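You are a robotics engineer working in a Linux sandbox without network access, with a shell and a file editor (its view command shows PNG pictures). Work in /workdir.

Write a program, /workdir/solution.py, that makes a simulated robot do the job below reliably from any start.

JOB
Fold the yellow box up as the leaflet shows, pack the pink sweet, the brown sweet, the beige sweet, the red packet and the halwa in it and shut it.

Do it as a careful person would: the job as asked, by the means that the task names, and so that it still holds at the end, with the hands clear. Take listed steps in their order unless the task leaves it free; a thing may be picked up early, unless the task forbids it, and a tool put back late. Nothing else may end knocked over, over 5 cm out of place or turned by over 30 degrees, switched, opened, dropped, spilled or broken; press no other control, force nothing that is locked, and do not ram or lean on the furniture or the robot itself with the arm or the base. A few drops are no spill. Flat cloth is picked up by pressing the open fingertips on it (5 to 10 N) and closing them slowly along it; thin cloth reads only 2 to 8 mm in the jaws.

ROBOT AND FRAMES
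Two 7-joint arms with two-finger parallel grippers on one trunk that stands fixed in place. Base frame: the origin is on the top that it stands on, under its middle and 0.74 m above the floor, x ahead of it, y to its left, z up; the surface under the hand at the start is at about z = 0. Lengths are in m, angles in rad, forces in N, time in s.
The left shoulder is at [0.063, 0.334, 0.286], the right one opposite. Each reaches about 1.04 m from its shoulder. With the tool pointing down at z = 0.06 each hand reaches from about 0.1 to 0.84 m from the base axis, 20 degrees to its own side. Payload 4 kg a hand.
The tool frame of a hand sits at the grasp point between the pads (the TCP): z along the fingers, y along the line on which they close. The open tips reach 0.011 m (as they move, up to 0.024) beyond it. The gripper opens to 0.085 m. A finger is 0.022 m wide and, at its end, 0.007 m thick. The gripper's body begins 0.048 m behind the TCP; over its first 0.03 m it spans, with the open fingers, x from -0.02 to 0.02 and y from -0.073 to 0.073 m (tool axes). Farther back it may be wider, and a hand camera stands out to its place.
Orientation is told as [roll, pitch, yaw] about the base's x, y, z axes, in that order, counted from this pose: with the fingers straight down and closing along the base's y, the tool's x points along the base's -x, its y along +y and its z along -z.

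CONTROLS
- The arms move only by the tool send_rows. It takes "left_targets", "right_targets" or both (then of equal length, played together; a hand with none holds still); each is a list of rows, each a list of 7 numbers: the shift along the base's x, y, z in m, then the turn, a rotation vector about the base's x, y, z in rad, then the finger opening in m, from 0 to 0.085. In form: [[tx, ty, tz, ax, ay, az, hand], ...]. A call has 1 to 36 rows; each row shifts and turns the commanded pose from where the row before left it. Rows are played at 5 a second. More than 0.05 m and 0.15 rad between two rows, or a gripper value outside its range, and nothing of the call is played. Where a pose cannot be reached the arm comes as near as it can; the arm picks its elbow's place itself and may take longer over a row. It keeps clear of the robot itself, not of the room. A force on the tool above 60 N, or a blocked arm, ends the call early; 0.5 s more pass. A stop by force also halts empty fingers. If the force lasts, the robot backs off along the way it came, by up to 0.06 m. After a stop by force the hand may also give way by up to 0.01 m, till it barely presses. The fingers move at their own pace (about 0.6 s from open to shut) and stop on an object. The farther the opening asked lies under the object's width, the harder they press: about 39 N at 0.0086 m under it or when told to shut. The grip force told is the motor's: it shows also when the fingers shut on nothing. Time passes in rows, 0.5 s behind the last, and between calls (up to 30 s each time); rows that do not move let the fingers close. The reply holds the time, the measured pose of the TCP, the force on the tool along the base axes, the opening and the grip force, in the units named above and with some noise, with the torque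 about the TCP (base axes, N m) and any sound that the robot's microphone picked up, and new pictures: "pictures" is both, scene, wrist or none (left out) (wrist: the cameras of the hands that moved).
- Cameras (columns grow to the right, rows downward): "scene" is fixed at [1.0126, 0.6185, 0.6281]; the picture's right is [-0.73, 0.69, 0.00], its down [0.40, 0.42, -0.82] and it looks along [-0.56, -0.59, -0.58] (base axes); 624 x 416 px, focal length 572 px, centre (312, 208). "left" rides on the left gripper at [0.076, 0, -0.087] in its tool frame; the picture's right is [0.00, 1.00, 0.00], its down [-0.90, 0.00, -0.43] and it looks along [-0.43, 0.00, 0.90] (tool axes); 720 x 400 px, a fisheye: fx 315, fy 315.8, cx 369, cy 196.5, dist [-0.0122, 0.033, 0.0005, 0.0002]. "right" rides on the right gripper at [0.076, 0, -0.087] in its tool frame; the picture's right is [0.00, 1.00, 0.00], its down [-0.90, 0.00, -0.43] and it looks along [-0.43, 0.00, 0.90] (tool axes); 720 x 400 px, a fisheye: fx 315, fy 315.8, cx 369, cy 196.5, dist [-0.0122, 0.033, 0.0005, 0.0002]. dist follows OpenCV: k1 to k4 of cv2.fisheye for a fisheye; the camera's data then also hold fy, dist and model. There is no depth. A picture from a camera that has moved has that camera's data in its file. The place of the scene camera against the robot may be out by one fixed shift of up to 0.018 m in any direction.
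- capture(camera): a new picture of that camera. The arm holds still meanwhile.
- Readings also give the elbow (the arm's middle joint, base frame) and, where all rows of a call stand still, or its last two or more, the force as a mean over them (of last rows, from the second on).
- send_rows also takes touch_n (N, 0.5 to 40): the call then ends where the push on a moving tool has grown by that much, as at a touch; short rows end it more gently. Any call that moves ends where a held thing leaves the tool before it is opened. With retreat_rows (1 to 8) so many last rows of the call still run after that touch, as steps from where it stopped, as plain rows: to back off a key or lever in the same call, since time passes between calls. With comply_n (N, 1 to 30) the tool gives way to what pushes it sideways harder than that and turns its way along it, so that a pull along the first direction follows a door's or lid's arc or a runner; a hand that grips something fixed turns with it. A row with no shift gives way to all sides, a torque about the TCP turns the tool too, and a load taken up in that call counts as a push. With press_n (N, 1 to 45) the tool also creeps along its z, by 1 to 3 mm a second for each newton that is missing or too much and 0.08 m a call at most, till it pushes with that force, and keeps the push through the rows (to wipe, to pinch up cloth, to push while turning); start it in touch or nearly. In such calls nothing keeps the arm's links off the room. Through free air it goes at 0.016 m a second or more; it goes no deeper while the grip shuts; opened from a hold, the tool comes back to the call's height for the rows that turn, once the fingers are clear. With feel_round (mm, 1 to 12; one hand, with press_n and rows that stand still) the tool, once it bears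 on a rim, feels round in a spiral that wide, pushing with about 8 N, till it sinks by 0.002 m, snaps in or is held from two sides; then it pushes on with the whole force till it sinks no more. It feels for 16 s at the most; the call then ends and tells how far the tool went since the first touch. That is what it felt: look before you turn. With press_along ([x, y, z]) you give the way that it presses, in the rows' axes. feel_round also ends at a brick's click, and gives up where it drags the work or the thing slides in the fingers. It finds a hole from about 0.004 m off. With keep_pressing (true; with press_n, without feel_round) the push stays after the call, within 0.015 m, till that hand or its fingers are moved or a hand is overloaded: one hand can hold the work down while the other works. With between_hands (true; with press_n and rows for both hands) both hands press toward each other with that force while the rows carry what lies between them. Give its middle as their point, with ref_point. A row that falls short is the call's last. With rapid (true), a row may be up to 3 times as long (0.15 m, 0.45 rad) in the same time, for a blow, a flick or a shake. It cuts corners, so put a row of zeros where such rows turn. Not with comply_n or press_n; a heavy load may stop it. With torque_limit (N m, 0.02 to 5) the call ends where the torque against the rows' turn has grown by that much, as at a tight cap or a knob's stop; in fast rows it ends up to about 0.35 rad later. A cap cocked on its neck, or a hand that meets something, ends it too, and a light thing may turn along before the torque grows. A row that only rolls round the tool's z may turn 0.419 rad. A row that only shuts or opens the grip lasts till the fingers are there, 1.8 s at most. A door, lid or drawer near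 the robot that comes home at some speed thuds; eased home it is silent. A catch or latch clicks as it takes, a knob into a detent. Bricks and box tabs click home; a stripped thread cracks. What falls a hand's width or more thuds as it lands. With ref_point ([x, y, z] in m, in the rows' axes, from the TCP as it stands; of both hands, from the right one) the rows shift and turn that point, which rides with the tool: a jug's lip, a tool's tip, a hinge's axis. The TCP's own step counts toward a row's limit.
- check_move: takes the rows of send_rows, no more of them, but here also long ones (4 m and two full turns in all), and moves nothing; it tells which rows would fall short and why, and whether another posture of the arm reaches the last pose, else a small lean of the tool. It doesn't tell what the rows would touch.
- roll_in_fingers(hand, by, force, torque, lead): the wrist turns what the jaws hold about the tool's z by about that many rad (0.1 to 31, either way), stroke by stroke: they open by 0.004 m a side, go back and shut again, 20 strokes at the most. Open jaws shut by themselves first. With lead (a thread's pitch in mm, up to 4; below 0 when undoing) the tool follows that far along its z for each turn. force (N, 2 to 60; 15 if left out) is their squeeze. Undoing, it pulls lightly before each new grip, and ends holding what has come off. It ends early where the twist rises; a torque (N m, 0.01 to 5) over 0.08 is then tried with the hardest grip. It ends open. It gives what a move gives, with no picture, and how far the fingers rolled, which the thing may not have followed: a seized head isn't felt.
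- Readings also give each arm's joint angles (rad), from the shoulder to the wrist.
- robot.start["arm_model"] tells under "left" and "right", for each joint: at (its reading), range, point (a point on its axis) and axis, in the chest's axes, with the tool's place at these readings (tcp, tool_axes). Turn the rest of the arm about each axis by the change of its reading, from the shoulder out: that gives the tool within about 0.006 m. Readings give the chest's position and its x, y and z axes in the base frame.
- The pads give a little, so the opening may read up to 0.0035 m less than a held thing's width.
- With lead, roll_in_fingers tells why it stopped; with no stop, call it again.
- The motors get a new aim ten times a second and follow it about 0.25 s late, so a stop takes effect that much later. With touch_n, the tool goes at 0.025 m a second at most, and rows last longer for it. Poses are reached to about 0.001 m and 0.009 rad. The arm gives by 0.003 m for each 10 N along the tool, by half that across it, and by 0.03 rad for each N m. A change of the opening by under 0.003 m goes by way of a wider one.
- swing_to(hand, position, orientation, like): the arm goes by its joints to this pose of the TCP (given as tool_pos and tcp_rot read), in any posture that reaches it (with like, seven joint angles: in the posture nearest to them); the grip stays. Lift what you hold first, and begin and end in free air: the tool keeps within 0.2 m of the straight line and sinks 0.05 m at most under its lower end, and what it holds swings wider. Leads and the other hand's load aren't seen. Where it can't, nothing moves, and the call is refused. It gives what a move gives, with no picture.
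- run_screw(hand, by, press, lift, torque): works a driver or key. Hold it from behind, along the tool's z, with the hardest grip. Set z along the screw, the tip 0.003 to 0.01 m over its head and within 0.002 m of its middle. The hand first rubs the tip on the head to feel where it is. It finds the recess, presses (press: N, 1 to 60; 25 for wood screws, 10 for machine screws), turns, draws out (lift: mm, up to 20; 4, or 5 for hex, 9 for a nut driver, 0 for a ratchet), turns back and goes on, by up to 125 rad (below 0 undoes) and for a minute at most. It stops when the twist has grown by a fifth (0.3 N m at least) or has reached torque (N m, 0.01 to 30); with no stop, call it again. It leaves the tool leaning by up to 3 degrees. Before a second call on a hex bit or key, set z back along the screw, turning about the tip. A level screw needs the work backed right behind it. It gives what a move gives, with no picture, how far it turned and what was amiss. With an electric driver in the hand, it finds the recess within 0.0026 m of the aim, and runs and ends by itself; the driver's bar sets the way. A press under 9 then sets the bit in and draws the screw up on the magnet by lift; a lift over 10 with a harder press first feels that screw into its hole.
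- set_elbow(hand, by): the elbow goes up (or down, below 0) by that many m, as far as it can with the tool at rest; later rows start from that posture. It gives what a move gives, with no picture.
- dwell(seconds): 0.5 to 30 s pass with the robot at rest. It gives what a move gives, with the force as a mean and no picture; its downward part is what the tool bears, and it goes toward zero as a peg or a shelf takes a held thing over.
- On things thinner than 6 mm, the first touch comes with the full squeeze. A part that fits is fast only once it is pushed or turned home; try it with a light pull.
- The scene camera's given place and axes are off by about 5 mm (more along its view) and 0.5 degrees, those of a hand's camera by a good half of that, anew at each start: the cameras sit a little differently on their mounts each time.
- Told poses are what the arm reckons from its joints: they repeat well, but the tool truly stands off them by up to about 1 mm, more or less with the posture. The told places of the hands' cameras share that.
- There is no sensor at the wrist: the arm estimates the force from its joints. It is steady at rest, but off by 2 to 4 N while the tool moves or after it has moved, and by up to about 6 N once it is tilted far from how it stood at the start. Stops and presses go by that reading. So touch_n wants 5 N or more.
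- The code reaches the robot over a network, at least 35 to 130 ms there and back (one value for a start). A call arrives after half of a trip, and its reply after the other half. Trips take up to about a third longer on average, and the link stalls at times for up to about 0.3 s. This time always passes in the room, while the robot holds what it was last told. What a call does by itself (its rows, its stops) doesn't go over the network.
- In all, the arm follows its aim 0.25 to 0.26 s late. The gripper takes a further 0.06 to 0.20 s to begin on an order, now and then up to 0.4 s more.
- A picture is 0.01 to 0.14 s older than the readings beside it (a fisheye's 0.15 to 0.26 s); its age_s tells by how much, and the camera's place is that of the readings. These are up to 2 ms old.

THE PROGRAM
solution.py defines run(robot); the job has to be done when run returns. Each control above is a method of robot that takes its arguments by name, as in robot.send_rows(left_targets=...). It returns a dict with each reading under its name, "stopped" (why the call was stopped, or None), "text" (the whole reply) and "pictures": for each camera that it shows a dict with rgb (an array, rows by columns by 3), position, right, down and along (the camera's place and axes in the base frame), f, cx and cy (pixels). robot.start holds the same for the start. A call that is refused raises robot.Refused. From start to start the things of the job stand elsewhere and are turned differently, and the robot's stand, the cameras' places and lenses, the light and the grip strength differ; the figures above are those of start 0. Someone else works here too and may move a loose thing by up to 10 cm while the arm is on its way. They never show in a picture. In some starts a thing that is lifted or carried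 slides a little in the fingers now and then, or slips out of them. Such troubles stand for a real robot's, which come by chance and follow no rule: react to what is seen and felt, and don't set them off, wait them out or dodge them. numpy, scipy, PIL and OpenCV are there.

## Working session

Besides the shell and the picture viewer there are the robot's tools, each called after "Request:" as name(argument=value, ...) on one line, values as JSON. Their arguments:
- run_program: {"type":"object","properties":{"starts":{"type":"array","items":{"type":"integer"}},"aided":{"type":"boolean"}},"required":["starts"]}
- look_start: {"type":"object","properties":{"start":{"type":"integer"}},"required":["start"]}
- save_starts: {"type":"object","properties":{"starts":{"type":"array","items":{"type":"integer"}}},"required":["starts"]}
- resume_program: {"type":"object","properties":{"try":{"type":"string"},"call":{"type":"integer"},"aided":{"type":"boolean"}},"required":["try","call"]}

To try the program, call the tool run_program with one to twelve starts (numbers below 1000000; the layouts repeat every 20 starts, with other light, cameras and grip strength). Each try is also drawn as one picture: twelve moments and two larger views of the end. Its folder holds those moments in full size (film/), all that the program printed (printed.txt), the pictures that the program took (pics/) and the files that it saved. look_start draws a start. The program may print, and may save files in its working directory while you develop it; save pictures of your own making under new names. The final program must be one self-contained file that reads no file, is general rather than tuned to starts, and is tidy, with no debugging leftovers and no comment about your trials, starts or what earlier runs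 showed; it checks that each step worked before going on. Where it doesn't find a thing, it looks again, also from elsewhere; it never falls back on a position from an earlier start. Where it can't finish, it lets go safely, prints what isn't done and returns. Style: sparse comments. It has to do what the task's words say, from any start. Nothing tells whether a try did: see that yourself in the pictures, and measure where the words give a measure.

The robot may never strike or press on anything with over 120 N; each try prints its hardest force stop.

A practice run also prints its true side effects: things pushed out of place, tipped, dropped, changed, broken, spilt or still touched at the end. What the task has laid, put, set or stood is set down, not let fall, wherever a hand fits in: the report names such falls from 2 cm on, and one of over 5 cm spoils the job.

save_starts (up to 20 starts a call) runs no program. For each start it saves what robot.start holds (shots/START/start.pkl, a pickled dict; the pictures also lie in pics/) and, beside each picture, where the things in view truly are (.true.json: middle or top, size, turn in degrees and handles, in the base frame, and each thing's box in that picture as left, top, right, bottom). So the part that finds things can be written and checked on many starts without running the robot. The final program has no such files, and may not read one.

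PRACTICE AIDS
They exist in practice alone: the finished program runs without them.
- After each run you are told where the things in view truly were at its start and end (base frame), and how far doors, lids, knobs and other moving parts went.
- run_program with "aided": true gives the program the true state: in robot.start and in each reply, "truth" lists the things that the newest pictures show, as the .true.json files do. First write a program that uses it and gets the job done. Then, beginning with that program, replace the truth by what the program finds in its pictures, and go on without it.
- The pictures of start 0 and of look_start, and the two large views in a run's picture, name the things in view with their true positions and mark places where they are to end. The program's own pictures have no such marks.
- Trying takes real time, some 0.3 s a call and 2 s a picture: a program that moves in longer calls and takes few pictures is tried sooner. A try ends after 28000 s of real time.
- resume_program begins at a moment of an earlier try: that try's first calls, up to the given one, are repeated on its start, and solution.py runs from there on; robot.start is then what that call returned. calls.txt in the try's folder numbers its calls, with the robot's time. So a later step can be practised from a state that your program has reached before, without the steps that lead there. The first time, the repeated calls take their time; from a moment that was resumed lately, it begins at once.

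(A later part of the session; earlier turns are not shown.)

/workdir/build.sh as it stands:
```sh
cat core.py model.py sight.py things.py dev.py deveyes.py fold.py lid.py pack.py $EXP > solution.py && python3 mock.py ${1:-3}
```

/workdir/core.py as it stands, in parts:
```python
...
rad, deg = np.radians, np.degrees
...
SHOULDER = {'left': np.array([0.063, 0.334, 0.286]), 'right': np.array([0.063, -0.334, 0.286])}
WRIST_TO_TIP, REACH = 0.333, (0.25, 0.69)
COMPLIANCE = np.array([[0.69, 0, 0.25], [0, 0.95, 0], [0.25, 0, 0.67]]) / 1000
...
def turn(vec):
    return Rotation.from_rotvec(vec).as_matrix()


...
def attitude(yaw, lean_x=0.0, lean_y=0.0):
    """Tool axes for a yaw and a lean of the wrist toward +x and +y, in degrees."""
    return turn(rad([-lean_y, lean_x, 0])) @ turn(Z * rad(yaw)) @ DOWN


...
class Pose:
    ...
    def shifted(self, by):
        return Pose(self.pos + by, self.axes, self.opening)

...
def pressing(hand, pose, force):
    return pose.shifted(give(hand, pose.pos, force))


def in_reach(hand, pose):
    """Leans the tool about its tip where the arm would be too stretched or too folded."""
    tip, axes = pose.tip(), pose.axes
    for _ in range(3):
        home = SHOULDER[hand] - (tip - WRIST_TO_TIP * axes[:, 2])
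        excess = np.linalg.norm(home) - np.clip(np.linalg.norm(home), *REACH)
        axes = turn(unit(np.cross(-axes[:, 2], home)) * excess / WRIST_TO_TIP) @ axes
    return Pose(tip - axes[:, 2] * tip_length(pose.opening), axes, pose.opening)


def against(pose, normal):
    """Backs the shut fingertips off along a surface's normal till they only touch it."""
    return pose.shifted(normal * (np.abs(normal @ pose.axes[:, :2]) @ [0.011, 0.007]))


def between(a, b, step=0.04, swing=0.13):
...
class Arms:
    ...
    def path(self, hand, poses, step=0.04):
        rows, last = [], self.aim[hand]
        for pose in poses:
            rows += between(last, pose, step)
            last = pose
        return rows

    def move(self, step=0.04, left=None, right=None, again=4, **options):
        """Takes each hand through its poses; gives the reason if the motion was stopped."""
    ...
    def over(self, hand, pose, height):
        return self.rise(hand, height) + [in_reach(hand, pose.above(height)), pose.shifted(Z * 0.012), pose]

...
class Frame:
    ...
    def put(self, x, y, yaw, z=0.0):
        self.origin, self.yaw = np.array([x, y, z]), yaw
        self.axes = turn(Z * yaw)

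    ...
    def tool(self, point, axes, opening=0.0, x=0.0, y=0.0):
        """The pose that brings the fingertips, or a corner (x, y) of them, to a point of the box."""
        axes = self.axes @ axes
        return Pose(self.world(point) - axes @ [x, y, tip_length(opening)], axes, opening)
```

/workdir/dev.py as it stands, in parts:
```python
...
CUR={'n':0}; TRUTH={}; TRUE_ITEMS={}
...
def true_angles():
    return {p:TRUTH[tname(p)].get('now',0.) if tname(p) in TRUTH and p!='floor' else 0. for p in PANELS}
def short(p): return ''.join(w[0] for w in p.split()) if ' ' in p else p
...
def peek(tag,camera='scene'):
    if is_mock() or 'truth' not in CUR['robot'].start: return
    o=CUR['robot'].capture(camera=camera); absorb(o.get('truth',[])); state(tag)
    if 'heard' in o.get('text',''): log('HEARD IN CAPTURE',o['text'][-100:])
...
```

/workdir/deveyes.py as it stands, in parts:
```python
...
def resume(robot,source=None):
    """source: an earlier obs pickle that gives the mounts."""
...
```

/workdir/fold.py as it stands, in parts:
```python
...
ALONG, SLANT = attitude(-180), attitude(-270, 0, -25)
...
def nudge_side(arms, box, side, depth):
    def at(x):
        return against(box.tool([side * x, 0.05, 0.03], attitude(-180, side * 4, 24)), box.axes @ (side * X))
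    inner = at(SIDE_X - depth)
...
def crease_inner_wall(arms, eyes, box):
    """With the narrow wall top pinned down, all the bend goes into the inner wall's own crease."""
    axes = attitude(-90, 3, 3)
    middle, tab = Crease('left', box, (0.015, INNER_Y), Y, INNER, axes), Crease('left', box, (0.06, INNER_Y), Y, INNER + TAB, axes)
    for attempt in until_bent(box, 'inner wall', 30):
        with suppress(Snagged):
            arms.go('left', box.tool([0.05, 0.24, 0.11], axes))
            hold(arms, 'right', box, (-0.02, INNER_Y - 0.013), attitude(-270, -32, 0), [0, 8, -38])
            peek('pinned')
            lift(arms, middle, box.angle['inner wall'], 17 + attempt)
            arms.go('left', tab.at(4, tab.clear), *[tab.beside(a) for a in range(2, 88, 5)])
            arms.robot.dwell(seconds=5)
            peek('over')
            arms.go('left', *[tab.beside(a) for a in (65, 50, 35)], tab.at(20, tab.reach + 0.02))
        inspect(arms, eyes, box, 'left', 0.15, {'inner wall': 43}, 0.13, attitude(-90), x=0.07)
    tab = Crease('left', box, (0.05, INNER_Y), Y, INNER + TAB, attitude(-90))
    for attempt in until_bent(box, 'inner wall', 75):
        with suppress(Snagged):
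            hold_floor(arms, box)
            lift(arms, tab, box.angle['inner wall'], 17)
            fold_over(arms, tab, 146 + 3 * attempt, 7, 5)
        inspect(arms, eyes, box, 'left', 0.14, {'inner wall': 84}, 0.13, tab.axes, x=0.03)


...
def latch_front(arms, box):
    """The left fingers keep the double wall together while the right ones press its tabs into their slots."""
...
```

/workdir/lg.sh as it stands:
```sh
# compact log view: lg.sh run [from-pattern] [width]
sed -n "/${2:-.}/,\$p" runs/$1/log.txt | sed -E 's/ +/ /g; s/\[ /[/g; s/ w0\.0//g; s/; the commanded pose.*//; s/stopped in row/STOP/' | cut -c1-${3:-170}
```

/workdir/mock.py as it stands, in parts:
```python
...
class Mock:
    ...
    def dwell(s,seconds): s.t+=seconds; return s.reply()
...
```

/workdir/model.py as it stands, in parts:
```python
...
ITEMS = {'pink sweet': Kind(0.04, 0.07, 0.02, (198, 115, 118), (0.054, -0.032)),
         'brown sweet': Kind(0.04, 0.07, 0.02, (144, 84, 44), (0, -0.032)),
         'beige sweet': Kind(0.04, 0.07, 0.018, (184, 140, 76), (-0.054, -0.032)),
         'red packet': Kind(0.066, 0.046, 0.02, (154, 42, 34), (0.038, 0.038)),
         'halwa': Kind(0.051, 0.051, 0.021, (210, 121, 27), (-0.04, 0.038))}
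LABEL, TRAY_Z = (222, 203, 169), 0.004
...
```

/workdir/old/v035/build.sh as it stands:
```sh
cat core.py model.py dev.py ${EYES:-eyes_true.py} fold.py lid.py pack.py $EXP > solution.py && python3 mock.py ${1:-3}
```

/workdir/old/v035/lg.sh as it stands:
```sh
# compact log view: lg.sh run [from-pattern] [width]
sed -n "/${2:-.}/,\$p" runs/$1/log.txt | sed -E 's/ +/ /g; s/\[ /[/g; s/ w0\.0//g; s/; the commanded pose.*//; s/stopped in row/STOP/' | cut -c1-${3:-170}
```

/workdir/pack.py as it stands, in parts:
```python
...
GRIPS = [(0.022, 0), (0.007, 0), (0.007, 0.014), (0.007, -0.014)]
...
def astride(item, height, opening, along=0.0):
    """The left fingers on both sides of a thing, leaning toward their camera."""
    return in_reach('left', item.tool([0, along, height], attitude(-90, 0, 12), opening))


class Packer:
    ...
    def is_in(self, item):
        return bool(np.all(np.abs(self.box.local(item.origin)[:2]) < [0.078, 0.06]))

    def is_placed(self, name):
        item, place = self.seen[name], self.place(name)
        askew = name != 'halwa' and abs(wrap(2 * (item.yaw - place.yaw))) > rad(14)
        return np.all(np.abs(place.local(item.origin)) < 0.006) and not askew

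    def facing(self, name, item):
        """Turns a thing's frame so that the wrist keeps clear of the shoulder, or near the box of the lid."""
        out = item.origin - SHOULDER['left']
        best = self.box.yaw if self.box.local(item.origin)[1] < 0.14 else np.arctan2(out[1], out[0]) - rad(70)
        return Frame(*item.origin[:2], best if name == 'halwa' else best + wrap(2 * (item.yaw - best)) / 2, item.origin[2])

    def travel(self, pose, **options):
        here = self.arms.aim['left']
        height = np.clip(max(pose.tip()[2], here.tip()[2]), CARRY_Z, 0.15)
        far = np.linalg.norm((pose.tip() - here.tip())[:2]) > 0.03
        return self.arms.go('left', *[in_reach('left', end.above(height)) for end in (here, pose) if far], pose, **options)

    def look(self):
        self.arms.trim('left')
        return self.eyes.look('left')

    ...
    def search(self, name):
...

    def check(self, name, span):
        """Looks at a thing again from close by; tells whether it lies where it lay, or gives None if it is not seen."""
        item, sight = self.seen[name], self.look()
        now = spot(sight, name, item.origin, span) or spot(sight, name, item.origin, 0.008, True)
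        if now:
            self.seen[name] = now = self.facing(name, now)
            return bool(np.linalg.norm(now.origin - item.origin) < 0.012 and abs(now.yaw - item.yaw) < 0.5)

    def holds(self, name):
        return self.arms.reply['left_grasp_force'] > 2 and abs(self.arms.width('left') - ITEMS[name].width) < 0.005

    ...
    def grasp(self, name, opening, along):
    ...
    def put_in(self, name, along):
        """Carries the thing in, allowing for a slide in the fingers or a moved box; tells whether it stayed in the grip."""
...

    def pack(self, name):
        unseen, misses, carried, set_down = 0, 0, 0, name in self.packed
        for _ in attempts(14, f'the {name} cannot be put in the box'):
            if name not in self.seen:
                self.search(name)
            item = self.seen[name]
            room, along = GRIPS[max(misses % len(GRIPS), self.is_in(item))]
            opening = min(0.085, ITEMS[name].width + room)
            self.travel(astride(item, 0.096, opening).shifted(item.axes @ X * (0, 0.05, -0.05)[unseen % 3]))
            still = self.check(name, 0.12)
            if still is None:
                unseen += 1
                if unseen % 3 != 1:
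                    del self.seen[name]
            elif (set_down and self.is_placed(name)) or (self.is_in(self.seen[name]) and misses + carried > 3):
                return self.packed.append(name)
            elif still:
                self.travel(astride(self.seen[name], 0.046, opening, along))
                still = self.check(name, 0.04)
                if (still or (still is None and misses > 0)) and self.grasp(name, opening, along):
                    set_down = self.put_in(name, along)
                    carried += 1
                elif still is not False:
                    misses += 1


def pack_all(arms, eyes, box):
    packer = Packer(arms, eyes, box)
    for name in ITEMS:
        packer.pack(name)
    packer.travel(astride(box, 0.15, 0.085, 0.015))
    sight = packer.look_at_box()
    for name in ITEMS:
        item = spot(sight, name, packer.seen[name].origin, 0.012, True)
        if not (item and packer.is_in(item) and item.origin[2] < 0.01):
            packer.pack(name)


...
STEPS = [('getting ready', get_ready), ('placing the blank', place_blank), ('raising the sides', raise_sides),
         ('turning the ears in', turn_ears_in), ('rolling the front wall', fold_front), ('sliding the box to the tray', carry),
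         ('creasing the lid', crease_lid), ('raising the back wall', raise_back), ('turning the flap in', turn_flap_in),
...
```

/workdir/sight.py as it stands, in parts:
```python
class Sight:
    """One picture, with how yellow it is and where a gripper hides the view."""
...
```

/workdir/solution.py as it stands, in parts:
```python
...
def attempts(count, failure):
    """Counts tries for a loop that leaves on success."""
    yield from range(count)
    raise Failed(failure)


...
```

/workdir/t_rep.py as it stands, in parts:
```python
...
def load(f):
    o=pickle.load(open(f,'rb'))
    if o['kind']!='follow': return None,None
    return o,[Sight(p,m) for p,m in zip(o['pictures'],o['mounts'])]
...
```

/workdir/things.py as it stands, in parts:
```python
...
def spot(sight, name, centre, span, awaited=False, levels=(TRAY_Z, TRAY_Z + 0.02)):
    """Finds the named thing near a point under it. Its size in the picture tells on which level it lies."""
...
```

View /workdir/v/a.png

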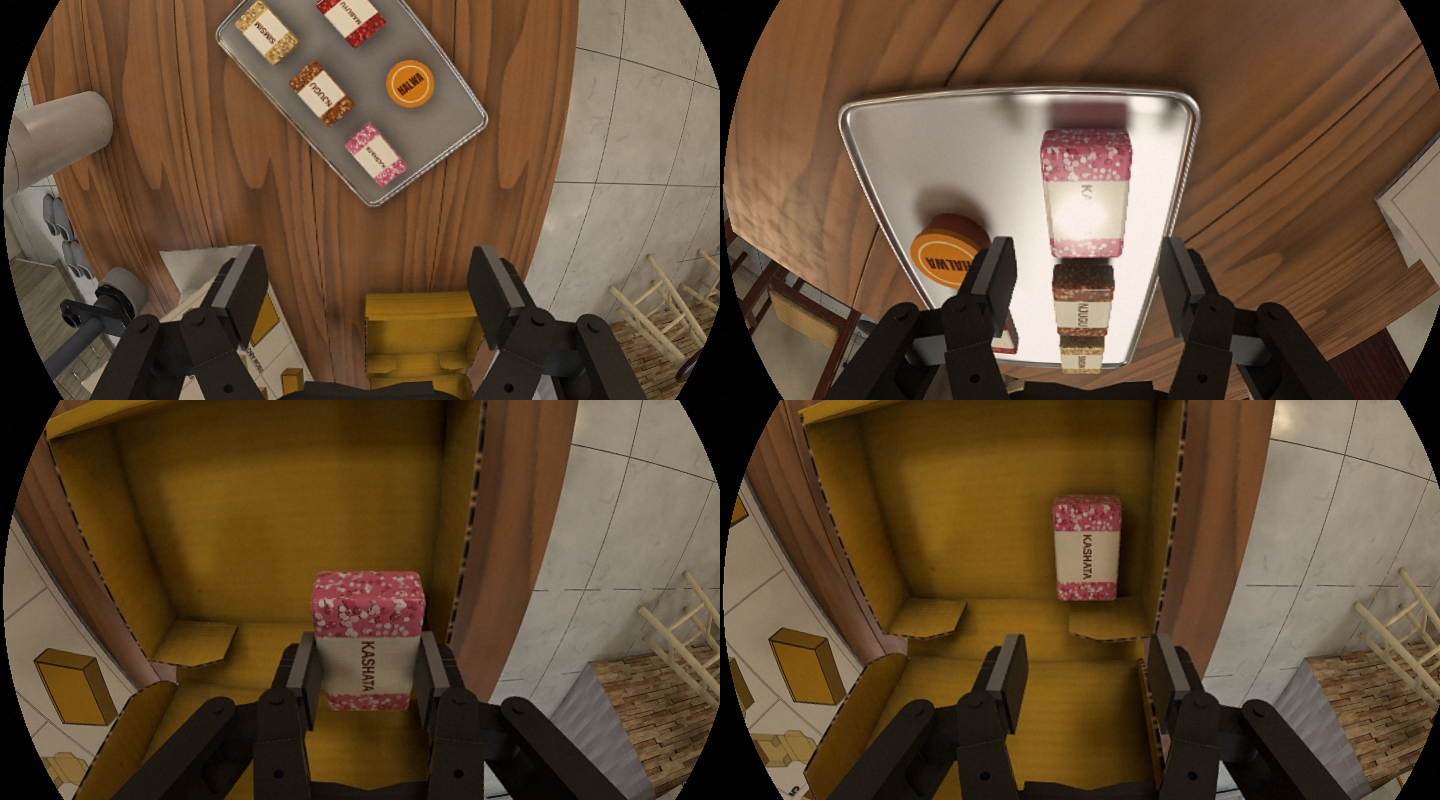

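```bash
cd /workdir && sh lg.sh 041_start52 'spot pink sweet span 0.04' 170 | head -12; python3 - <<'EOF'
import glob,pickle,cv2,numpy as np
ims=[]
for f in sorted(glob.glob('/workdir/runs/041_start52/obs*.pkl')):
    o=pickle.load(open(f,'rb'))
    if o['kind']=='item' and o['name']=='brown sweet':
        print(f[-10:],o['name'],o['span'])
        ims.append(o['pictures'][0]['rgb'][:,:,::-1])
        if len(ims)>2: break
cv2.imwrite('/workdir/v/a.png',np.hstack([ims[0],ims[2]]))
EOF
```

```text
# spot pink sweet span 0.04 0.71/0.54 at 490 263 4 NOTEXT err 0.8 -0.6 -1 true (490 262 14 y130 t0)
# spot pink sweet span 0.008 0.71/0.54 at 490 263 4 NOTEXT err 0.8 -0.6 -1 true (490 262 14 y130 t0)
 472.8 grasp l[-86 315 33] e2 F[0 0 -1] w62.0 
 474.4 grasp l[-86 314 11] e1 F[0 0 0] w62.0 
 475.5 grasp l[-86 315 12] e1 F[0 0 -1] w40.0 
 grip pink sweet 0.04 4.4
 477.4 put_in l[-61 251 71] e299 F[0 0 0] w38.0 r[-7 -184 26] e2 F[0 0 0] STOP 7 (left hand): the held thing left the tool
 478.8 let_go l[-61 252 100] e2 F[1 0 -1] w46.0 
 483.1 travel l[-96 353 269] e2 F[1 0 -1] w83.2 
# spot pink sweet span 0.25 0.94/0.65 at 491 260 4 err -0.8 0.7 0 true (491 261 14 y131 t0)
# spot red packet span 0.25 0.66/0.57 at 460 418 4 NOTEXT err -2.7 6.2 3 true (463 424 14 y130 t0)
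 489.3 travel l[-85 311 102] e2 F[0 -1 -1] w62.0 
obs032.pkl brown sweet 0.12
obs033.pkl brown sweet 0.12
obs034.pkl brown sweet 0.04
```

View /workdir/v/a.png

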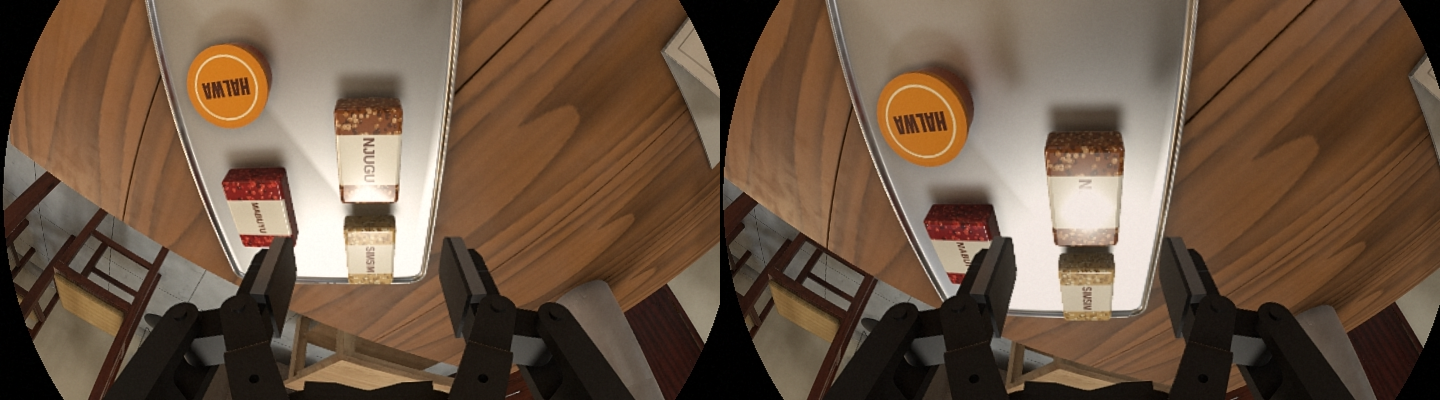

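```bash
cd /workdir && cat > t_aw.py <<'EOF'
import os; os.environ['OMP_NUM_THREADS']=os.environ['OPENBLAS_NUM_THREADS']='1'
import sys,glob,pickle
from multiprocessing import Pool
LAST={}
def log(*a): pass
def spotted(sight,name,centre,span,fit,rival,x,y,yaw,level,text): LAST.update(fit=fit,rival=rival,text=text,x=x,y=y,level=level)
exec(open('core.py').read()+open('model.py').read()+open('sight.py').read()+open('things.py').read())
cv2.setNumThreads(1)
def job(f):
    o=pickle.load(open(f,'rb'))
    if o['kind']!='item' or o['span'] not in (0.12,0.04): return
    s=Sight(o['pictures'][0],o['mount']); n=o['name']; t=o['items'][n]; k=ITEMS[n]
    c=np.array([*t['centre'][:2],TRAY_Z]); yaw=rad(t['yaw']+(0 if n=='red packet' else 90))
    if t['centre'][2]>0.02 or np.linalg.norm(c[:2]-o['centre'][:2])>0.03: return
    r=spot(s,n,c,o['span']); plain=(bool(r),LAST['fit'],np.hypot(LAST['x']-c[0],LAST['y']-c[1])*1000,LAST['level'])
    r=spot(s,n,c+[0.002,0.001,0],0.006,True,[TRAY_Z]); aw=(bool(r),LAST['fit'],np.hypot(LAST['x']-c[0],LAST['y']-c[1])*1000,LAST['rival'])
    fa=[]
    for d in ((0.025,0),(-0.025,0),(0,0.03),(0,-0.03),(0.05,0.03),(-0.06,0.02),(0,0.055),(0,-0.055)):
        r=spot(s,n,c+turn(Z*yaw)@[*d,0],0.006,True,[TRAY_Z]); fa.append(LAST['fit'] if r else 0)
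    return f,n,plain,aw,fa
if __name__=='__main__':
    with Pool(4) as P: R=[r for r in P.map(job,sorted(sum([glob.glob(f'runs/{p}/obs*.pkl') for p in sys.argv[1:]],[]))) if r]
    print(len(R),'plain ok',sum(r[2][0] for r in R),'plain wrong',[(r[0][5:],r[2]) for r in R if r[2][0] and r[2][2]>5])
    print('awaited ok',sum(r[3][0] for r in R),'err pct',np.percentile([r[3][2] for r in R],[50,90,99,100]).round(1))
    print('false accepts per offset',(np.array([r[4] for r in R])>0).mean(0).round(2))
    for r in R:
        if not r[2][0]: print(r[0][5:-4],r[1][:5],'plain %.2f e%.0f z%.0f'%(r[2][1],r[2][2],r[2][3]*1000),'aw',r[3][0],'%.2f/%.2f e%.1f'%(r[3][1],r[3][3],r[3][2]))
EOF
time python3 t_aw.py '041_*' '040_*' '036_*' 2>&1 | cut -c1-200 | awk 'NR<=3 || !/start52/ || (++k%4==1)'
```

```text
311 plain ok 264 plain wrong []
awaited ok 299 err pct [1.4 2.2 3.6 4.5]
false accepts per offset [0.36 0.26 0.05 0.06 0.17 0.2  0.02 0.  ]
036_start37/obs040 red p plain 0.90 e3 z4 aw True 0.90/0.76 e3.2
040_start43/obs049 red p plain 0.76 e4 z4 aw True 0.76/0.66 e3.6
040_start44/obs025 pink  plain 0.71 e2 z4 aw True 0.71/0.35 e2.2
040_start44/obs030 brown plain 0.70 e39 z4 aw True 0.67/0.62 e1.0
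040_start44/obs033 brown plain 0.69 e1 z4 aw True 0.69/0.63 e1.4
040_start44/obs038 beige plain 0.66 e10 z24 aw True 0.63/0.39 e1.0
040_start44/obs041 beige plain 0.67 e11 z24 aw True 0.63/0.39 e1.0
040_start44/obs044 beige plain 0.67 e1 z4 aw True 0.67/0.42 e1.0
040_start44/obs048 red p plain 0.69 e3 z4 aw True 0.69/0.73 e2.8
040_start44/obs049 red p plain 0.46 e3 z4 aw False 0.46/0.56 e2.8
040_start44/obs050 red p plain 0.67 e2 z4 aw True 0.67/0.75 e2.2
040_start44/obs051 red p plain 0.48 e3 z4 aw False 0.48/0.57 e2.8
040_start45/obs039 red p plain 0.85 e3 z4 aw True 0.85/0.77 e2.8
040_start49/obs037 beige plain 0.79 e1 z4 aw True 0.79/0.53 e1.4
040_start49/obs042 red p plain 0.72 e1 z4 aw True 0.72/0.65 e1.4
041_start50/obs044 red p plain 0.76 e2 z4 aw True 0.76/0.72 e2.2
041_start52/obs024 pink  plain 0.64 e1 z4 aw True 0.64/0.38 e1.0
041_start52/obs032 brown plain 0.80 e52 z4 aw False 0.51/0.48 e3.6
041_start52/obs036 brown plain 0.75 e44 z4 aw True 0.59/0.59 e2.2
041_start52/obs040 brown plain 0.80 e52 z4 aw True 0.60/0.55 e2.2
041_start52/obs044 brown plain 0.80 e52 z4 aw False 0.52/0.49 e2.2
041_start52/obs048 brown plain 0.80 e53 z4 aw False 0.50/0.48 e3.6
041_start52/obs052 brown plain 0.74 e44 z4 aw True 0.59/0.59 e1.4
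041_start52/obs056 brown plain 0.70 e46 z4 aw True 0.57/0.59 e1.4
041_start59/obs034 beige plain 0.77 e1 z4 aw True 0.77/0.56 e1.0
041_start59/obs039 red p plain 0.78 e1 z4 aw True 0.78/0.66 e1.0
real	4m6.064s
user	7m57.878s
sys	0m1.628s
```

```bash
cd /workdir && python3 - <<'EOF'
def sub(fn, old, new):
    s=open(fn).read()
    assert s.count(old)==1, (fn, s.count(old), old[:60])
    open(fn,'w').write(s.replace(old,new))
s=open('pack.py').read()
a=s.index('    def check('); b=s.index('    def holds(')
s=s[:a]+'''    def confirm(self, name, view, span, trusted):
        """Looks at a thing again from close by, where glare may hide it; tells whether it lies where it lay."""
        self.travel(view)
        item, sight = self.seen[name], self.look()
        now = spot(sight, name, item.origin, span)
        if now:
            self.seen[name] = now = self.facing(name, now)
            return np.linalg.norm(now.origin - item.origin) < 0.012 and abs(now.yaw - item.yaw) < 0.5
        faint = spot(sight, name, item.origin, 0.006, True, [item.origin[2]])
        if not (trusted or (faint and np.linalg.norm(faint.origin - item.origin) < 0.008)):
            del self.seen[name]
        return name in self.seen

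'''+s[b:]
a=s.index('    def pack('); b=s.index('def pack_all(')
s=s[:a]+'''    def pack(self, name):
        misses, carried, set_down = 0, 0, name in self.packed
        for attempt in attempts(14, f'the {name} cannot be put in the box'):
            found_again = name not in self.seen and attempt > 0
            if name not in self.seen:
                self.search(name)
            inside = self.is_in(self.seen[name])
            room, along = GRIPS[max(misses % len(GRIPS), inside)]
            opening = min(0.085, ITEMS[name].width + room)
            if not self.confirm(name, astride(self.seen[name], 0.096, opening), 0.12, found_again):
                continue
            if (set_down and self.is_placed(name)) or (inside and misses + carried > 3):
                return self.packed.append(name)
            if not self.confirm(name, astride(self.seen[name], 0.046, opening, along), 0.04, found_again):
                continue
            if self.grasp(name, opening, along):
                set_down = self.put_in(name, along)
                carried += 1
            else:
                misses += 1
                if not inside:
                    del self.seen[name]


'''+s[b:]
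open('pack.py','w').write(s)
EOF
cat > t_reach.py <<'EOF'
import mock,runpy,sys,os,numpy as np
os.makedirs('/tmp/m',exist_ok=True); os.chdir('/tmp/m')
from scipy.spatial.transform import Rotation as R
for dx,dy in ((0.012,-0.012),(-0.012,0.012)):
    g=runpy.run_path('/workdir/solution.py'); G=g['run'].__globals__
    for k in ('FOLDING_PLACE','PACKING_PLACE'): G[k].origin+=[dx,dy,0]
    m=mock.Mock(3); G['run'](m); hi={}; lo={}
    for call,st in m.track:
        for h,(p,r,w) in st.items():
            ax=R.from_euler('xyz',r).as_matrix()@G['DOWN']; d=np.linalg.norm(np.array(p)-ax[:,2]*(0.333-0.0238)-G['SHOULDER'][h])
            k=(m.names[call],h)
            hi[k]=max(hi.get(k,0),d); lo[k]=min(lo.get(k,9),d)
    print(dx,dy,[(k,round(v,3)) for k,v in hi.items() if v>0.70],[(k,round(v,3)) for k,v in lo.items() if v<0.3])
EOF
sh build.sh 3 | head -2; python3 t_reach.py | sed 's/np.float64//g'
```

```text
The box is folded, packed and shut.
ok: t=566 calls=214 pics=52
The box is folded, packed and shut.
0.012 -0.012 [(('inspect', 'left'), (0.716)), (('fold_ear', 'left'), (0.74)), (('nudge_side', 'left'), (0.751)), (('follows', 'left'), (0.701)), (('latch_front', 'left'), (0.716)), (('press', 'left'), (0.709)), (('fold_front', 'left'), (0.716)), (('carry', 'left'), (0.711))] []
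The box is folded, packed and shut.
-0.012 0.012 [(('fold_ear', 'left'), (0.71)), (('nudge_side', 'left'), (0.719))] []
```

```bash
cd /workdir && python3 - <<'EOF'
def sub(fn, old, new):
    s=open(fn).read()
    assert s.count(old)==1, (fn, s.count(old), old[:60])
    open(fn,'w').write(s.replace(old,new))
sub('core.py','WRIST_TO_TIP, REACH = 0.333, (0.25, 0.69)','WRIST_TO_TIP, FOLDED, EASY_REACH, FULL_REACH = 0.333, 0.25, 0.69, 0.725')
sub('core.py','def in_reach(hand, pose):','def in_reach(hand, pose, reach=EASY_REACH):')
sub('core.py','np.clip(np.linalg.norm(home), *REACH)','np.clip(np.linalg.norm(home), FOLDED, reach)')
sub('core.py','''            rows += between(last, pose, step)
            last = pose
''','''            rows += between(last, in_reach(hand, pose, FULL_REACH), step)
            last = rows[-1]
''')
sub('fold.py','[side * x, 0.05, 0.03], attitude(-180, side * 4, 24))','[side * x, 0.05, 0.03], attitude(-180, side * 3, 30))')
EOF
sh build.sh 3; python3 t_reach.py | sed 's/np.float64//g'
for s in 50 51 54 55 56 59 40 47; do echo "== $s"; sh lg.sh 041_start$s '.' 400 | grep -E "STOP|out of reach|SNAG|LOST|follow 0" | sed -E 's/^ ([0-9.]+ [a-z_]+) .*(STOP|left hand out|right hand out)/\1 \2/' | cut -c1-90; done
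```

```text
The box is folded, packed and shut.
ok: t=566 calls=214 pics=52
call 22 fold_over gap 12 link link [ 0.609 -0.109  0.005] [ 0.506 -0.157  0.037]
call 47 prise gap 4 link body [0.594 0.03  0.023] [ 0.538 -0.025  0.003]
call 48 prise gap 2 link body [0.593 0.024 0.048] [ 0.538 -0.025  0.003]
call 49 prise gap 14 link body [0.596 0.035 0.066] [ 0.538 -0.025  0.003]
The box is folded, packed and shut.
0.012 -0.012 [(('inspect', 'left'), (0.716)), (('fold_ear', 'left'), (0.725)), (('nudge_side', 'left'), (0.725)), (('follows', 'left'), (0.701)), (('latch_front', 'left'), (0.716)), (('press', 'left'), (0.709)), (('fold_front', 'left'), (0.716)), (('carry', 'left'), (0.711))] []
The box is folded, packed and shut.
-0.012 0.012 [(('fold_ear', 'left'), (0.71)), (('nudge_side', 'left'), (0.7))] []
== 50
 follow 0.25 0.98
 follow 0.12 0.79
 follow 0.12 0.83
498.7 grasp STOP 4 (left hand): the force on the tool changed by as much as was asked
 follow 0.12 0.8
== 51
 follow 0.25 0.99
254.8 follows STOP 2 (left hand): the held thing left the tool
 follow 0.12 0.77
485.9 put_in STOP 13 (left hand): the force on the tool changed by as much as was asked
 follow 0.12 0.82
== 54
 follow 0.25 0.99
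 follow 0.12 0.84
 follow 0.12 0.83
 follow 0.12 0.84
== 55
 follow 0.25 0.99
 follow 0.12 0.85
 follow 0.12 0.76
 follow 0.12 0.77
== 56
 follow 0.25 0.98
 follow 0.12 0.81
 follow 0.12 0.81
596.5 put_in STOP 13 (left hand): the force on the tool changed by as much as was asked
== 59
 follow 0.25 0.99
253.9 follows STOP 2 (left hand): the held thing left the tool
 follow 0.12 0.81
 follow 0.12 0.81
520.2 put_in STOP 13 (left hand): the force on the tool changed by as much as was asked
== 40
 follow 0.25 0.98
 follow 0.12 0.8
 follow 0.12 0.84
 follow 0.12 0.76
597.8 shut STOP 2 (left hand): the held thing left the tool
== 47
 follow 0.25 0.98
287.1 follows STOP 2 (left hand): the held thing left the tool
 follow 0.12 0.83
 follow 0.12 0.8
627.0 shut STOP 2 (left hand): the held thing left the tool
```

```bash
cd /workdir && sh lg.sh 041_start50 ' 49[0-9]\.[0-9] ' 140 | head -22 | grep -v follow; for s in 51 56 59; do sh lg.sh 041_start$s . 130 | grep -B4 -A4 "put_in.*STOP 13" | grep -E "spot|put_in"; done; for s in 50 51 54 55 56 59 40 47; do sh lg.sh 041_start$s . 140 | grep "span 0.012" | sed -E 's/.*span 0.012 ([0-9.]+).*true \((.*)\)/\1 (\2)/' | tr '\n' ' '; sh lg.sh 041_start$s . 40 | grep LOOK | tail -3 | head -1; done
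```

```text
 490.1 grasp l[-120 310 12] e0 F[1 0 -1] w38.7 
 grip brown sweet 0.0387 0.0
 491.3 grasp l[-120 310 12] e1 F[0 0 0] w37.2 
 grip brown sweet 0.0372 0.0
 492.8 let_go l[-121 310 100] e1 F[1 0 -1] w62.0 
 493.6 travel l[-120 311 100] e1 F[1 0 0] w47.3 
# spot brown sweet span 0.12 0.95/0.78 at 392 271 4 err 1.7 1.0 0 true (390 271 14 y-29 t0)
 495.2 travel l[-188 315 100] e1 F[2 0 -2] w47.3 
# spot brown sweet span 0.12 0.91/0.78 at 391 270 4 err 1.4 -0.4 0 true (390 271 14 y-29 t0)
 496.4 travel l[-189 314 50] e2 F[2 1 1] w47.3 
# spot brown sweet span 0.04 0.91/0.79 at 390 269 4 err 1.0 -1.7 0 true (390 271 14 y-29 t0)
 497.4 grasp l[-189 312 33] e1 F[1 -1 0] w47.3 
 498.7 grasp l[-190 313 28] e16 F[1 -1 2] w47.3 r[0 -186 27] e3 F[1 -1 -1] STOP 4 (left hand): the force on the tool changed by as much as w
 500.2 let_go l[-190 313 100] e0 F[1 0 -2] w47.3 
 501.0 travel l[-189 312 100] e1 F[2 0 -2] w47.3 
# spot brown sweet span 0.12 0.90/0.78 at 391 269 4 err 1.8 -1.3 0 true (390 271 14 y-29 t0)
 502.2 travel l[-176 305 50] e0 F[1 0 0] w47.3 
# spot brown sweet span 0.04 0.89/0.79 at 392 269 4 err 2.7 -0.8 -2 true (390 271 14 y-29 t0)
 503.1 grasp l[-175 305 33] e1 F[0 0 0] w47.3 
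 504.7 grasp l[-175 304 12] e1 F[2 -1 1] w47.3 
 505.8 grasp l[-175 304 13] e1 F[1 0 0] w40.0 
 grip brown sweet 0.04 6.1
# spot pink sweet span 0.025 0.75/0.54 at 633 -58 64 err 442.8 -420.0 -76 true (296 451 14 y-13 t0)
 482.3 put_in l[52 -42 71] e1 F[1 0 0] w40.0 
 485.9 put_in l[52 -41 14] e3 F[2 -1 -1] w40.0 r[-3 -195 27] e2 F[2 0 1] STOP 13 (left hand): the force on the tool changed by as 
# spot pink sweet span 0.12 0.87/0.77 at 633 -74 4 err 446.5 -435.9 -76 true (296 451 14 y-13 t0)
# spot halwa span 0.025 0.64/0.02 at 536 -10 64 err 0.3 -0.4 0 true (536 -10 74 y87 t0)
 592.9 put_in l[-41 38 73] e1 F[-1 0 0] w51.6 
 596.5 put_in l[-41 38 13] e2 F[1 -1 1] w51.6 r[-1 -189 25] e0 F[0 0 0] STOP 13 (left hand): the force on the tool changed by as m
# spot halwa span 0.12 0.78/0.12 at 536 -9 4 err 0.9 -0.4 -1 true (536 -10 14 y88 t0)
# spot beige sweet span 0.025 0.81/0.69 at 525 -78 64 err -1.1 -1.3 2 true (524 -77 73 y91 t0)
 516.9 put_in l[-50 -33 73] e2 F[0 1 0] w40.0 
 520.2 put_in l[-49 -34 20] e10 F[2 -1 1] w40.0 r[-2 -187 25] e2 F[2 -1 0] STOP 13 (left hand): the force on the tool changed by a
# spot beige sweet span 0.12 0.89/0.77 at 532 -80 4 err 0.0 -1.3 2 true (531 -80 12 y91 t0)
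0.87 (630 -76 13 y90 t0) 0.95 (584 -77 13 y91 t0) 0.83 (520 -78 12 y90 t0) 0.94 (615 -7 13 y1 t0) 0.84 (538 -6 14 y-22 t0) # LOOK54 (575 -43 0) err (-1.2 -0.8 0.5)
0.89 (636 -64 13 y92 t0) 0.95 (581 -63 13 y91 t0) 0.87 (524 -66 12 y91 t0) 0.94 (616 4 13 y1 t0) 0.83 (537 6 14 y-38 t0) # LOOK53 (579 -35 1) err (0.6 -2.6 -0.1)
0.89 (633 -71 13 y-88 t0) 0.95 (580 -72 13 y-88 t0) 0.90 (522 -75 12 y-89 t0) 0.90 (612 -7 13 y-179 t0) 0.77 (537 0 14 y132 t0) # LOOK51 (576 -44 1) err (-0.6 -0.1 -0.2
0.89 (629 -77 13 y90 t0) 0.94 (575 -75 13 y91 t0) 0.84 (518 -75 12 y89 t0) 0.89 (610 -1 13 y180 t0) 0.86 (532 -2 14 y75 t0) # LOOK48 (572 -40 1) err (1.7 0.6 -0.6) 
0.88 (632 -79 13 y-88 t0) 0.95 (583 -80 13 y89 t0) 0.85 (522 -80 12 y91 t0) 0.93 (614 -8 13 y-179 t0) 0.86 (536 -10 14 y88 t0) # LOOK51 (577 -46 1) err (0.3 -0.6 0.2) 
0.89 (641 -74 13 y92 t0) 0.94 (582 -77 13 y91 t0) 0.88 (532 -79 12 y91 t0) 0.92 (622 -8 13 y-179 t0) 0.91 (543 -9 14 y71 t0) # LOOK48 (582 -44 0) err (0.8 -3.1 0.5) 
0.89 (635 -83 13 y-89 t0) 0.95 (581 -80 13 y-88 t0) 0.87 (524 -81 12 y-90 t0) 0.93 (615 -13 13 y179 t0) 0.86 (538 -14 14 y160 t0) # LOOK48 (579 -49 1) err (-1.2 -0.8 -0.1
0.89 (637 -81 13 y89 t0) 0.95 (579 -77 13 y89 t0) 0.86 (523 -79 12 y89 t0) 0.93 (615 -11 13 y0 t0) 0.86 (538 -9 14 y-21 t0) # LOOK49 (578 -47 -1) err (-1.3 -1.5 0.4
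```

```bash
cd /workdir && for s in 54 56; do sh lg.sh 041_start$s 'squeezed' 150 | head -16; done; grep -n "mounts" runs/041_start54/log.txt; grep -n -E "^ *(9[0-9]|1[01][0-9])\b" runs/041_start54/calls.txt | head -40 | cut -c1-90
```

```text
# squeezed (580 -149 0 t0) wt=38
 268.6 latch_front r[-73 -20 82] e2 F[2 -1 1] 
 271.1 latch_front r[-74 77 63] e2 F[1 0 2] 
 273.7 press r[-75 74 54] e14 F[0 2 22] 
 275.6 press r[-75 74 53] e22 F[-2 4 35] 
 277.2 latch_front l[43 76 21] e12 F[-4 4 14] w9.6 heard: click, click
 278.4 latch_front l[42 76 20] e4 F[-3 -2 -1] w50.4 
 279.4 latch_front l[41 76 74] e3 F[-1 0 1] w50.4 
# left off (581 -152 0 t0) wt=83 iw=97 fs=89 ns=89 nfe=90
 282.2 latch_front r[-94 -10 97] e2 F[1 1 1] 
 285.8 fold_front r[-97 -158 103] e3 F[2 0 2] 
 287.3 inspect l[-9 41 170] e3 F[-1 -1 -1] 
 follow None 0.97
# LOOK14 (581 -152 0) err (-1.5 2.2 0.6) 
 289.8 carry l[38 80 25] e0 F[-2 -2 -1] w9.6 
 291.8 carry l[34 179 25] e1 F[-2 -2 -1] w9.6 
# squeezed (573 -155 2 t0) wt=38 iw=126 fs=87
 286.5 latch_front r[-77 -20 80] e1 F[0 0 -1] 
 287.9 latch_front r[-76 78 61] e1 F[1 0 -2] 
 290.5 press r[-77 74 54] e13 F[-2 4 22] 
 292.5 press r[-77 73 52] e20 F[-2 6 31] heard: click, click
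 293.8 latch_front l[39 76 21] e2 F[0 0 0] w49.6 
 294.8 latch_front l[38 76 76] e2 F[-1 0 0] w49.6 
# left off (573 -158 2 t0) wt=86 iw=95 fs=89 ns=89 nfe=90
 297.7 latch_front r[-97 -10 96] e2 F[1 1 -2] 
 301.3 fold_front r[-103 -157 101] e2 F[-1 0 -1] 
 302.9 inspect l[-11 41 170] e2 F[0 0 0] 
 follow None 1.0
# LOOK16 (573 -158 2) err (-1.2 -0.4 -0.2) 
 305.6 carry l[38 76 24] e3 F[0 0 -1] w9.6 
 307.8 carry l[48 183 25] e2 F[0 0 0] w9.6 
 309.1 carry l[48 183 25] e2 F[0 -1 1] w40.3 
19:   mounts [ 0.   0.2 -0.1 -2.1 -2.7  4.1] [-0.2 -0.  -0.  -0.8 -4.1  4.4] [0. 0. 0. 0. 0. 0.]
90:90 226.8 s capture
91:91 230.8 s send_rows
92:92 234.2 s send_rows
93:93 236.1 s send_rows
94:94 236.2 s capture
95:95 239.9 s send_rows
96:96 245.5 s dwell
97:97 245.5 s capture
98:98 246.9 s send_rows
99:99 250.7 s send_rows
100:100 250.7 s capture
101:101 252.3 s send_rows
102:102 254.5 s send_rows
103:103 257.4 s send_rows
104:104 257.5 s capture
105:105 258.7 s send_rows
106:106 258.7 s capture
107:107 260.2 s send_rows
108:108 260.2 s capture
109:109 261.7 s send_rows
110:110 261.9 s capture
111:111 263.0 s send_rows
112:112 263.0 s capture
113:113 264.6 s send_rows
114:114 264.7 s capture
115:115 266.0 s send_rows
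116:116 266.1 s capture
117:117 268.6 s send_rows
118:118 271.1 s send_rows
119:119 273.7 s send_rows
```

```bash
cd /workdir && cat > exp.py <<'EOF'


def run(robot):
    if type(robot).__name__=='Mock': return
    arms, eyes, box = resume(robot, [[0,0.2,-0.1,-2.1,-2.7,4.1],[-0.2,0,0,-0.8,-4.1,4.4]])
    def pk(t):
        peek(t); A=true_angles(); log('    ', ' '.join('%s=%.1f'%(short(p),A[p]) for p in ('front wall','wall top','inner wall')))
    latch_front(arms, box)
    pk('latched')
    b=CUR['box']; box.put(*b.origin[:2],b.yaw)
    for y,xr,xl in ((0.077,-0.075,0.05),(0.074,-0.075,0.05)):
        axes = attitude(-270, -18, 0)
        rt = against(box.tool([xr, y, 0.052], axes), Z); lt = box.tool([xl, y-0.002, 0.052], ALONG)
        arms.move(right=arms.over('right',rt.shifted(Z*0.004),0.08))
        arms.move(left=arms.over('left',lt.shifted(Z*0.004),0.08))
        for f in (25,42):
            arms.move(0.004,right=[pressing('right',rt,-f*Z)]*3,left=[pressing('left',lt,-f*Z)]*3)
            pk('both %d'%f)
        robot.dwell(seconds=5); pk('held')
        arms.move(0.012,right=[rt,rt.shifted(Z*0.03)],left=[lt,lt.shifted(Z*0.03)])
        pk('off'); robot.dwell(seconds=10); pk('later')
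EOF
EXP=exp.py sh build.sh 3 2>&1 | head -2
```

```text
ok: t=0 calls=0 pics=0
```

Request:
resume_program(try="041_start54", call=116, aided=true)

```text
start 54: the program ran to its end; ended at 336 s after 40 calls; force stops 0; side effects: none; picture: runs/042_start54/film.png
truly, at the start (base frame, m): yellow box middle [0.546, 0.046, 0.002], turned 168.0 degrees; sweet middle [0.539, 0.415, 0.014], turned 173.0 degrees; yellow box inside top [0.545, 0.045, 0.003], turned 168.0 degrees; sweet middle [0.445, 0.428, 0.014], turned 173.0 degrees; sweet middle [0.351, 0.44, 0.013], turned 173.0 degrees; red packet middle [0.409, 0.515, 0.014], turned 173.0 degrees; halwa middle [0.508, 0.502, 0.015], turned 83.0 degrees; sweet box leaflet middle [0.196, -0.029, 0.133], turned 80.0 degrees; yellow box right back ear middle [0.406, -0.032, 0.002], turned to 0.0 degrees (shut 90.0, open 0.0); yellow box right side middle [0.427, 0.071, 0.002], turned to 0.0 degrees (shut 90.0, open 0.0); sweet tray middle [0.453, 0.469, 0.005], turned 83.0 degrees; yellow box right lid wing middle [0.395, -0.136, 0.002], turned to 0.0 degrees (shut 90.0, open 0.0); yellow box back wall middle [0.524, -0.057, 0.002], turned to -0.0 degrees (shut 90.0, open 0.0); yellow box right front ear middle [0.449, 0.176, 0.002], turned to -0.0 degrees (shut 90.0, open 0.0); yellow box lid middle [0.504, -0.155, 0.002], turned to 0.0 degrees (shut 90.0, open 0.0); yellow box front wall middle [0.567, 0.15, 0.002], turned to -0.0 degrees (shut 90.0, open 0.0)
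truly, at the end (base frame, m): yellow box middle [0.579, -0.149, 0.002], turned -180.0 degrees; sweet middle [0.539, 0.415, 0.014], turned 173.0 degrees; yellow box inside top [0.579, -0.151, 0.003], turned -180.0 degrees; sweet middle [0.445, 0.428, 0.014], turned 173.0 degrees; sweet middle [0.351, 0.44, 0.013], turned 173.0 degrees; red packet middle [0.409, 0.515, 0.014], turned 173.0 degrees; halwa middle [0.508, 0.502, 0.015], turned 83.0 degrees; yellow box wall top middle [0.578, -0.07, 0.049], turned to 93.4 degrees (shut 90.0, open 0.0); yellow box left front ear middle [0.646, -0.07, 0.026], turned to 89.6 degrees (shut 90.0, open 0.0); yellow box right front ear middle [0.511, -0.071, 0.026], turned to 89.6 degrees (shut 90.0, open 0.0); yellow box inner wall middle [0.578, -0.074, 0.026], turned to 85.7 degrees (shut 90.0, open 0.0); yellow box front wall middle [0.578, -0.067, 0.026], turned to 89.4 degrees (shut 90.0, open 0.0); yellow box right side middle [0.483, -0.15, 0.026], turned to 89.8 degrees (shut 90.0, open 0.0); yellow box left side middle [0.676, -0.148, 0.026], turned to 89.8 degrees (shut 90.0, open 0.0); yellow box left back ear middle [0.649, -0.23, 0.026], turned to 83.4 degrees (shut 90.0, open 0.0); yellow box right back ear middle [0.51, -0.232, 0.026], turned to 81.7 degrees (shut 90.0, open 0.0)
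truly, parts that move: yellow box right back ear turns from 90 (shut) to 0 (open) degrees: 0 at the start, -66.3 to 142.5 on the way, 81.7 at the end; yellow box right side turns from 90 (shut) to 0 (open) degrees: 0 at the start, 0 to 157.1 on the way, 89.8 at the end; yellow box right lid wing turns from 90 (shut) to 0 (open) degrees: 0 at the start, 0 to 1 on the way, 0.9 at the end; yellow box back wall turns from 90 (shut) to 0 (open) degrees: -0 at the start, -0.4 to 0.2 on the way, -0.4 at the end; yellow box right front ear turns from 90 (shut) to 0 (open) degrees: -0 at the start, -66.3 to 147.5 on the way, 89.6 at the end; yellow box lid turns from 90 (shut) to 0 (open) degrees: 0 at the start, -0.1 to 0 on the way, -0.1 at the end; yellow box front wall turns from 90 (shut) to 0 (open) degrees: -0 at the start, -0.3 to 91.2 on the way, 89.4 at the end; yellow box lid flap turns from 90 (shut) to 0 (open) degrees: 0 at the start, 0 to 0.8 on the way, 0.8 at the end
```

```bash
cd /workdir && sh lg.sh 042_start54 . 170
```

```text
 267.5 resume r[-6 -13 47] e23 F[1 0 2] 
# resumed (580 -149 0 t0) fw=90 wt=42 iw=126 fs=87 ffe=90 fbe=84 ns=87 nbe=82
 269.8 latch_front l[40 79 16] e5 F[0 1 1] w9.6 
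# squeezed (579 -149 0 t0) wt=56 iw=122
 271.8 latch_front r[-74 -20 80] e1 F[2 -1 1] 
 274.0 latch_front r[-74 77 61] e1 F[1 0 3] 
 276.6 press r[-75 74 54] e13 F[-1 4 26] 
 278.5 press r[-75 74 53] e22 F[-2 8 38] 
 280.3 latch_front l[41 78 13] e3 F[-4 1 12] w9.6 heard: click, click
 281.5 latch_front l[41 78 15] e5 F[-1 0 -1] w50.0 
 282.5 latch_front l[40 79 70] e6 F[-1 -1 -2] w50.0 
# left off (580 -150 1 t0) wt=86 iw=95 fs=89 ns=89 nfe=90
 285.3 latch_front r[-96 -11 95] e1 F[1 0 1] 
# latched (579 -149 1 t0) wt=84
 fw=89.4 wt=84.2 iw=94.9
 287.3 run r[-75 76 58] e1 F[2 0 1] 
 288.9 run l[50 75 52] e5 F[-1 2 3] 
 291.1 run l[50 75 51] e16 F[0 -1 24] r[-77 75 51] e14 F[-1 -2 27] 
# both 25 (580 -150 0 t1) wt=91 iw=90
 fw=89.5 wt=90.7 iw=89.8
 292.7 run l[47 78 50] e27 F[1 -2 34] r[-79 75 50] e24 F[-2 -1 42] 
# both 42 (580 -150 0 t1) wt=95 iw=86
 fw=89.6 wt=95.0 iw=85.5
# held (580 -149 0 t1) 
 fw=89.5 wt=95.1 iw=85.4
 300.1 run l[47 77 76] e6 F[-2 -2 -1] r[-78 74 84] e1 F[2 -1 1] 
# off (579 -149 0 t0) wt=94
 fw=89.4 wt=93.5 iw=85.6
# later (579 -149 0 t0) 
 fw=89.4 wt=93.5 iw=85.6
 312.3 run r[-76 71 58] e2 F[2 0 3] 
 313.9 run l[48 73 51] e5 F[-2 0 2] 
 316.1 run l[48 73 49] e15 F[-2 0 22] r[-78 71 51] e14 F[-1 -1 25] 
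# both 25 (579 -149 0 t0) 
 fw=89.6 wt=94.9 iw=85.7
 317.7 run l[48 75 49] e26 F[-1 0 33] r[-78 71 50] e24 F[-2 -2 44] 
# both 42 (579 -149 0 t1) wt=95
 fw=89.5 wt=95.1 iw=85.4
# held (579 -149 0 t1) 
 fw=89.5 wt=95.1 iw=85.3
 325.1 run l[49 74 76] e6 F[-1 -1 -1] r[-76 72 84] e1 F[1 0 1] 
# off (579 -149 0 t0) wt=93
 fw=89.4 wt=93.4 iw=85.7
# later (579 -149 0 t0) 
 fw=89.4 wt=93.4 iw=85.7
```

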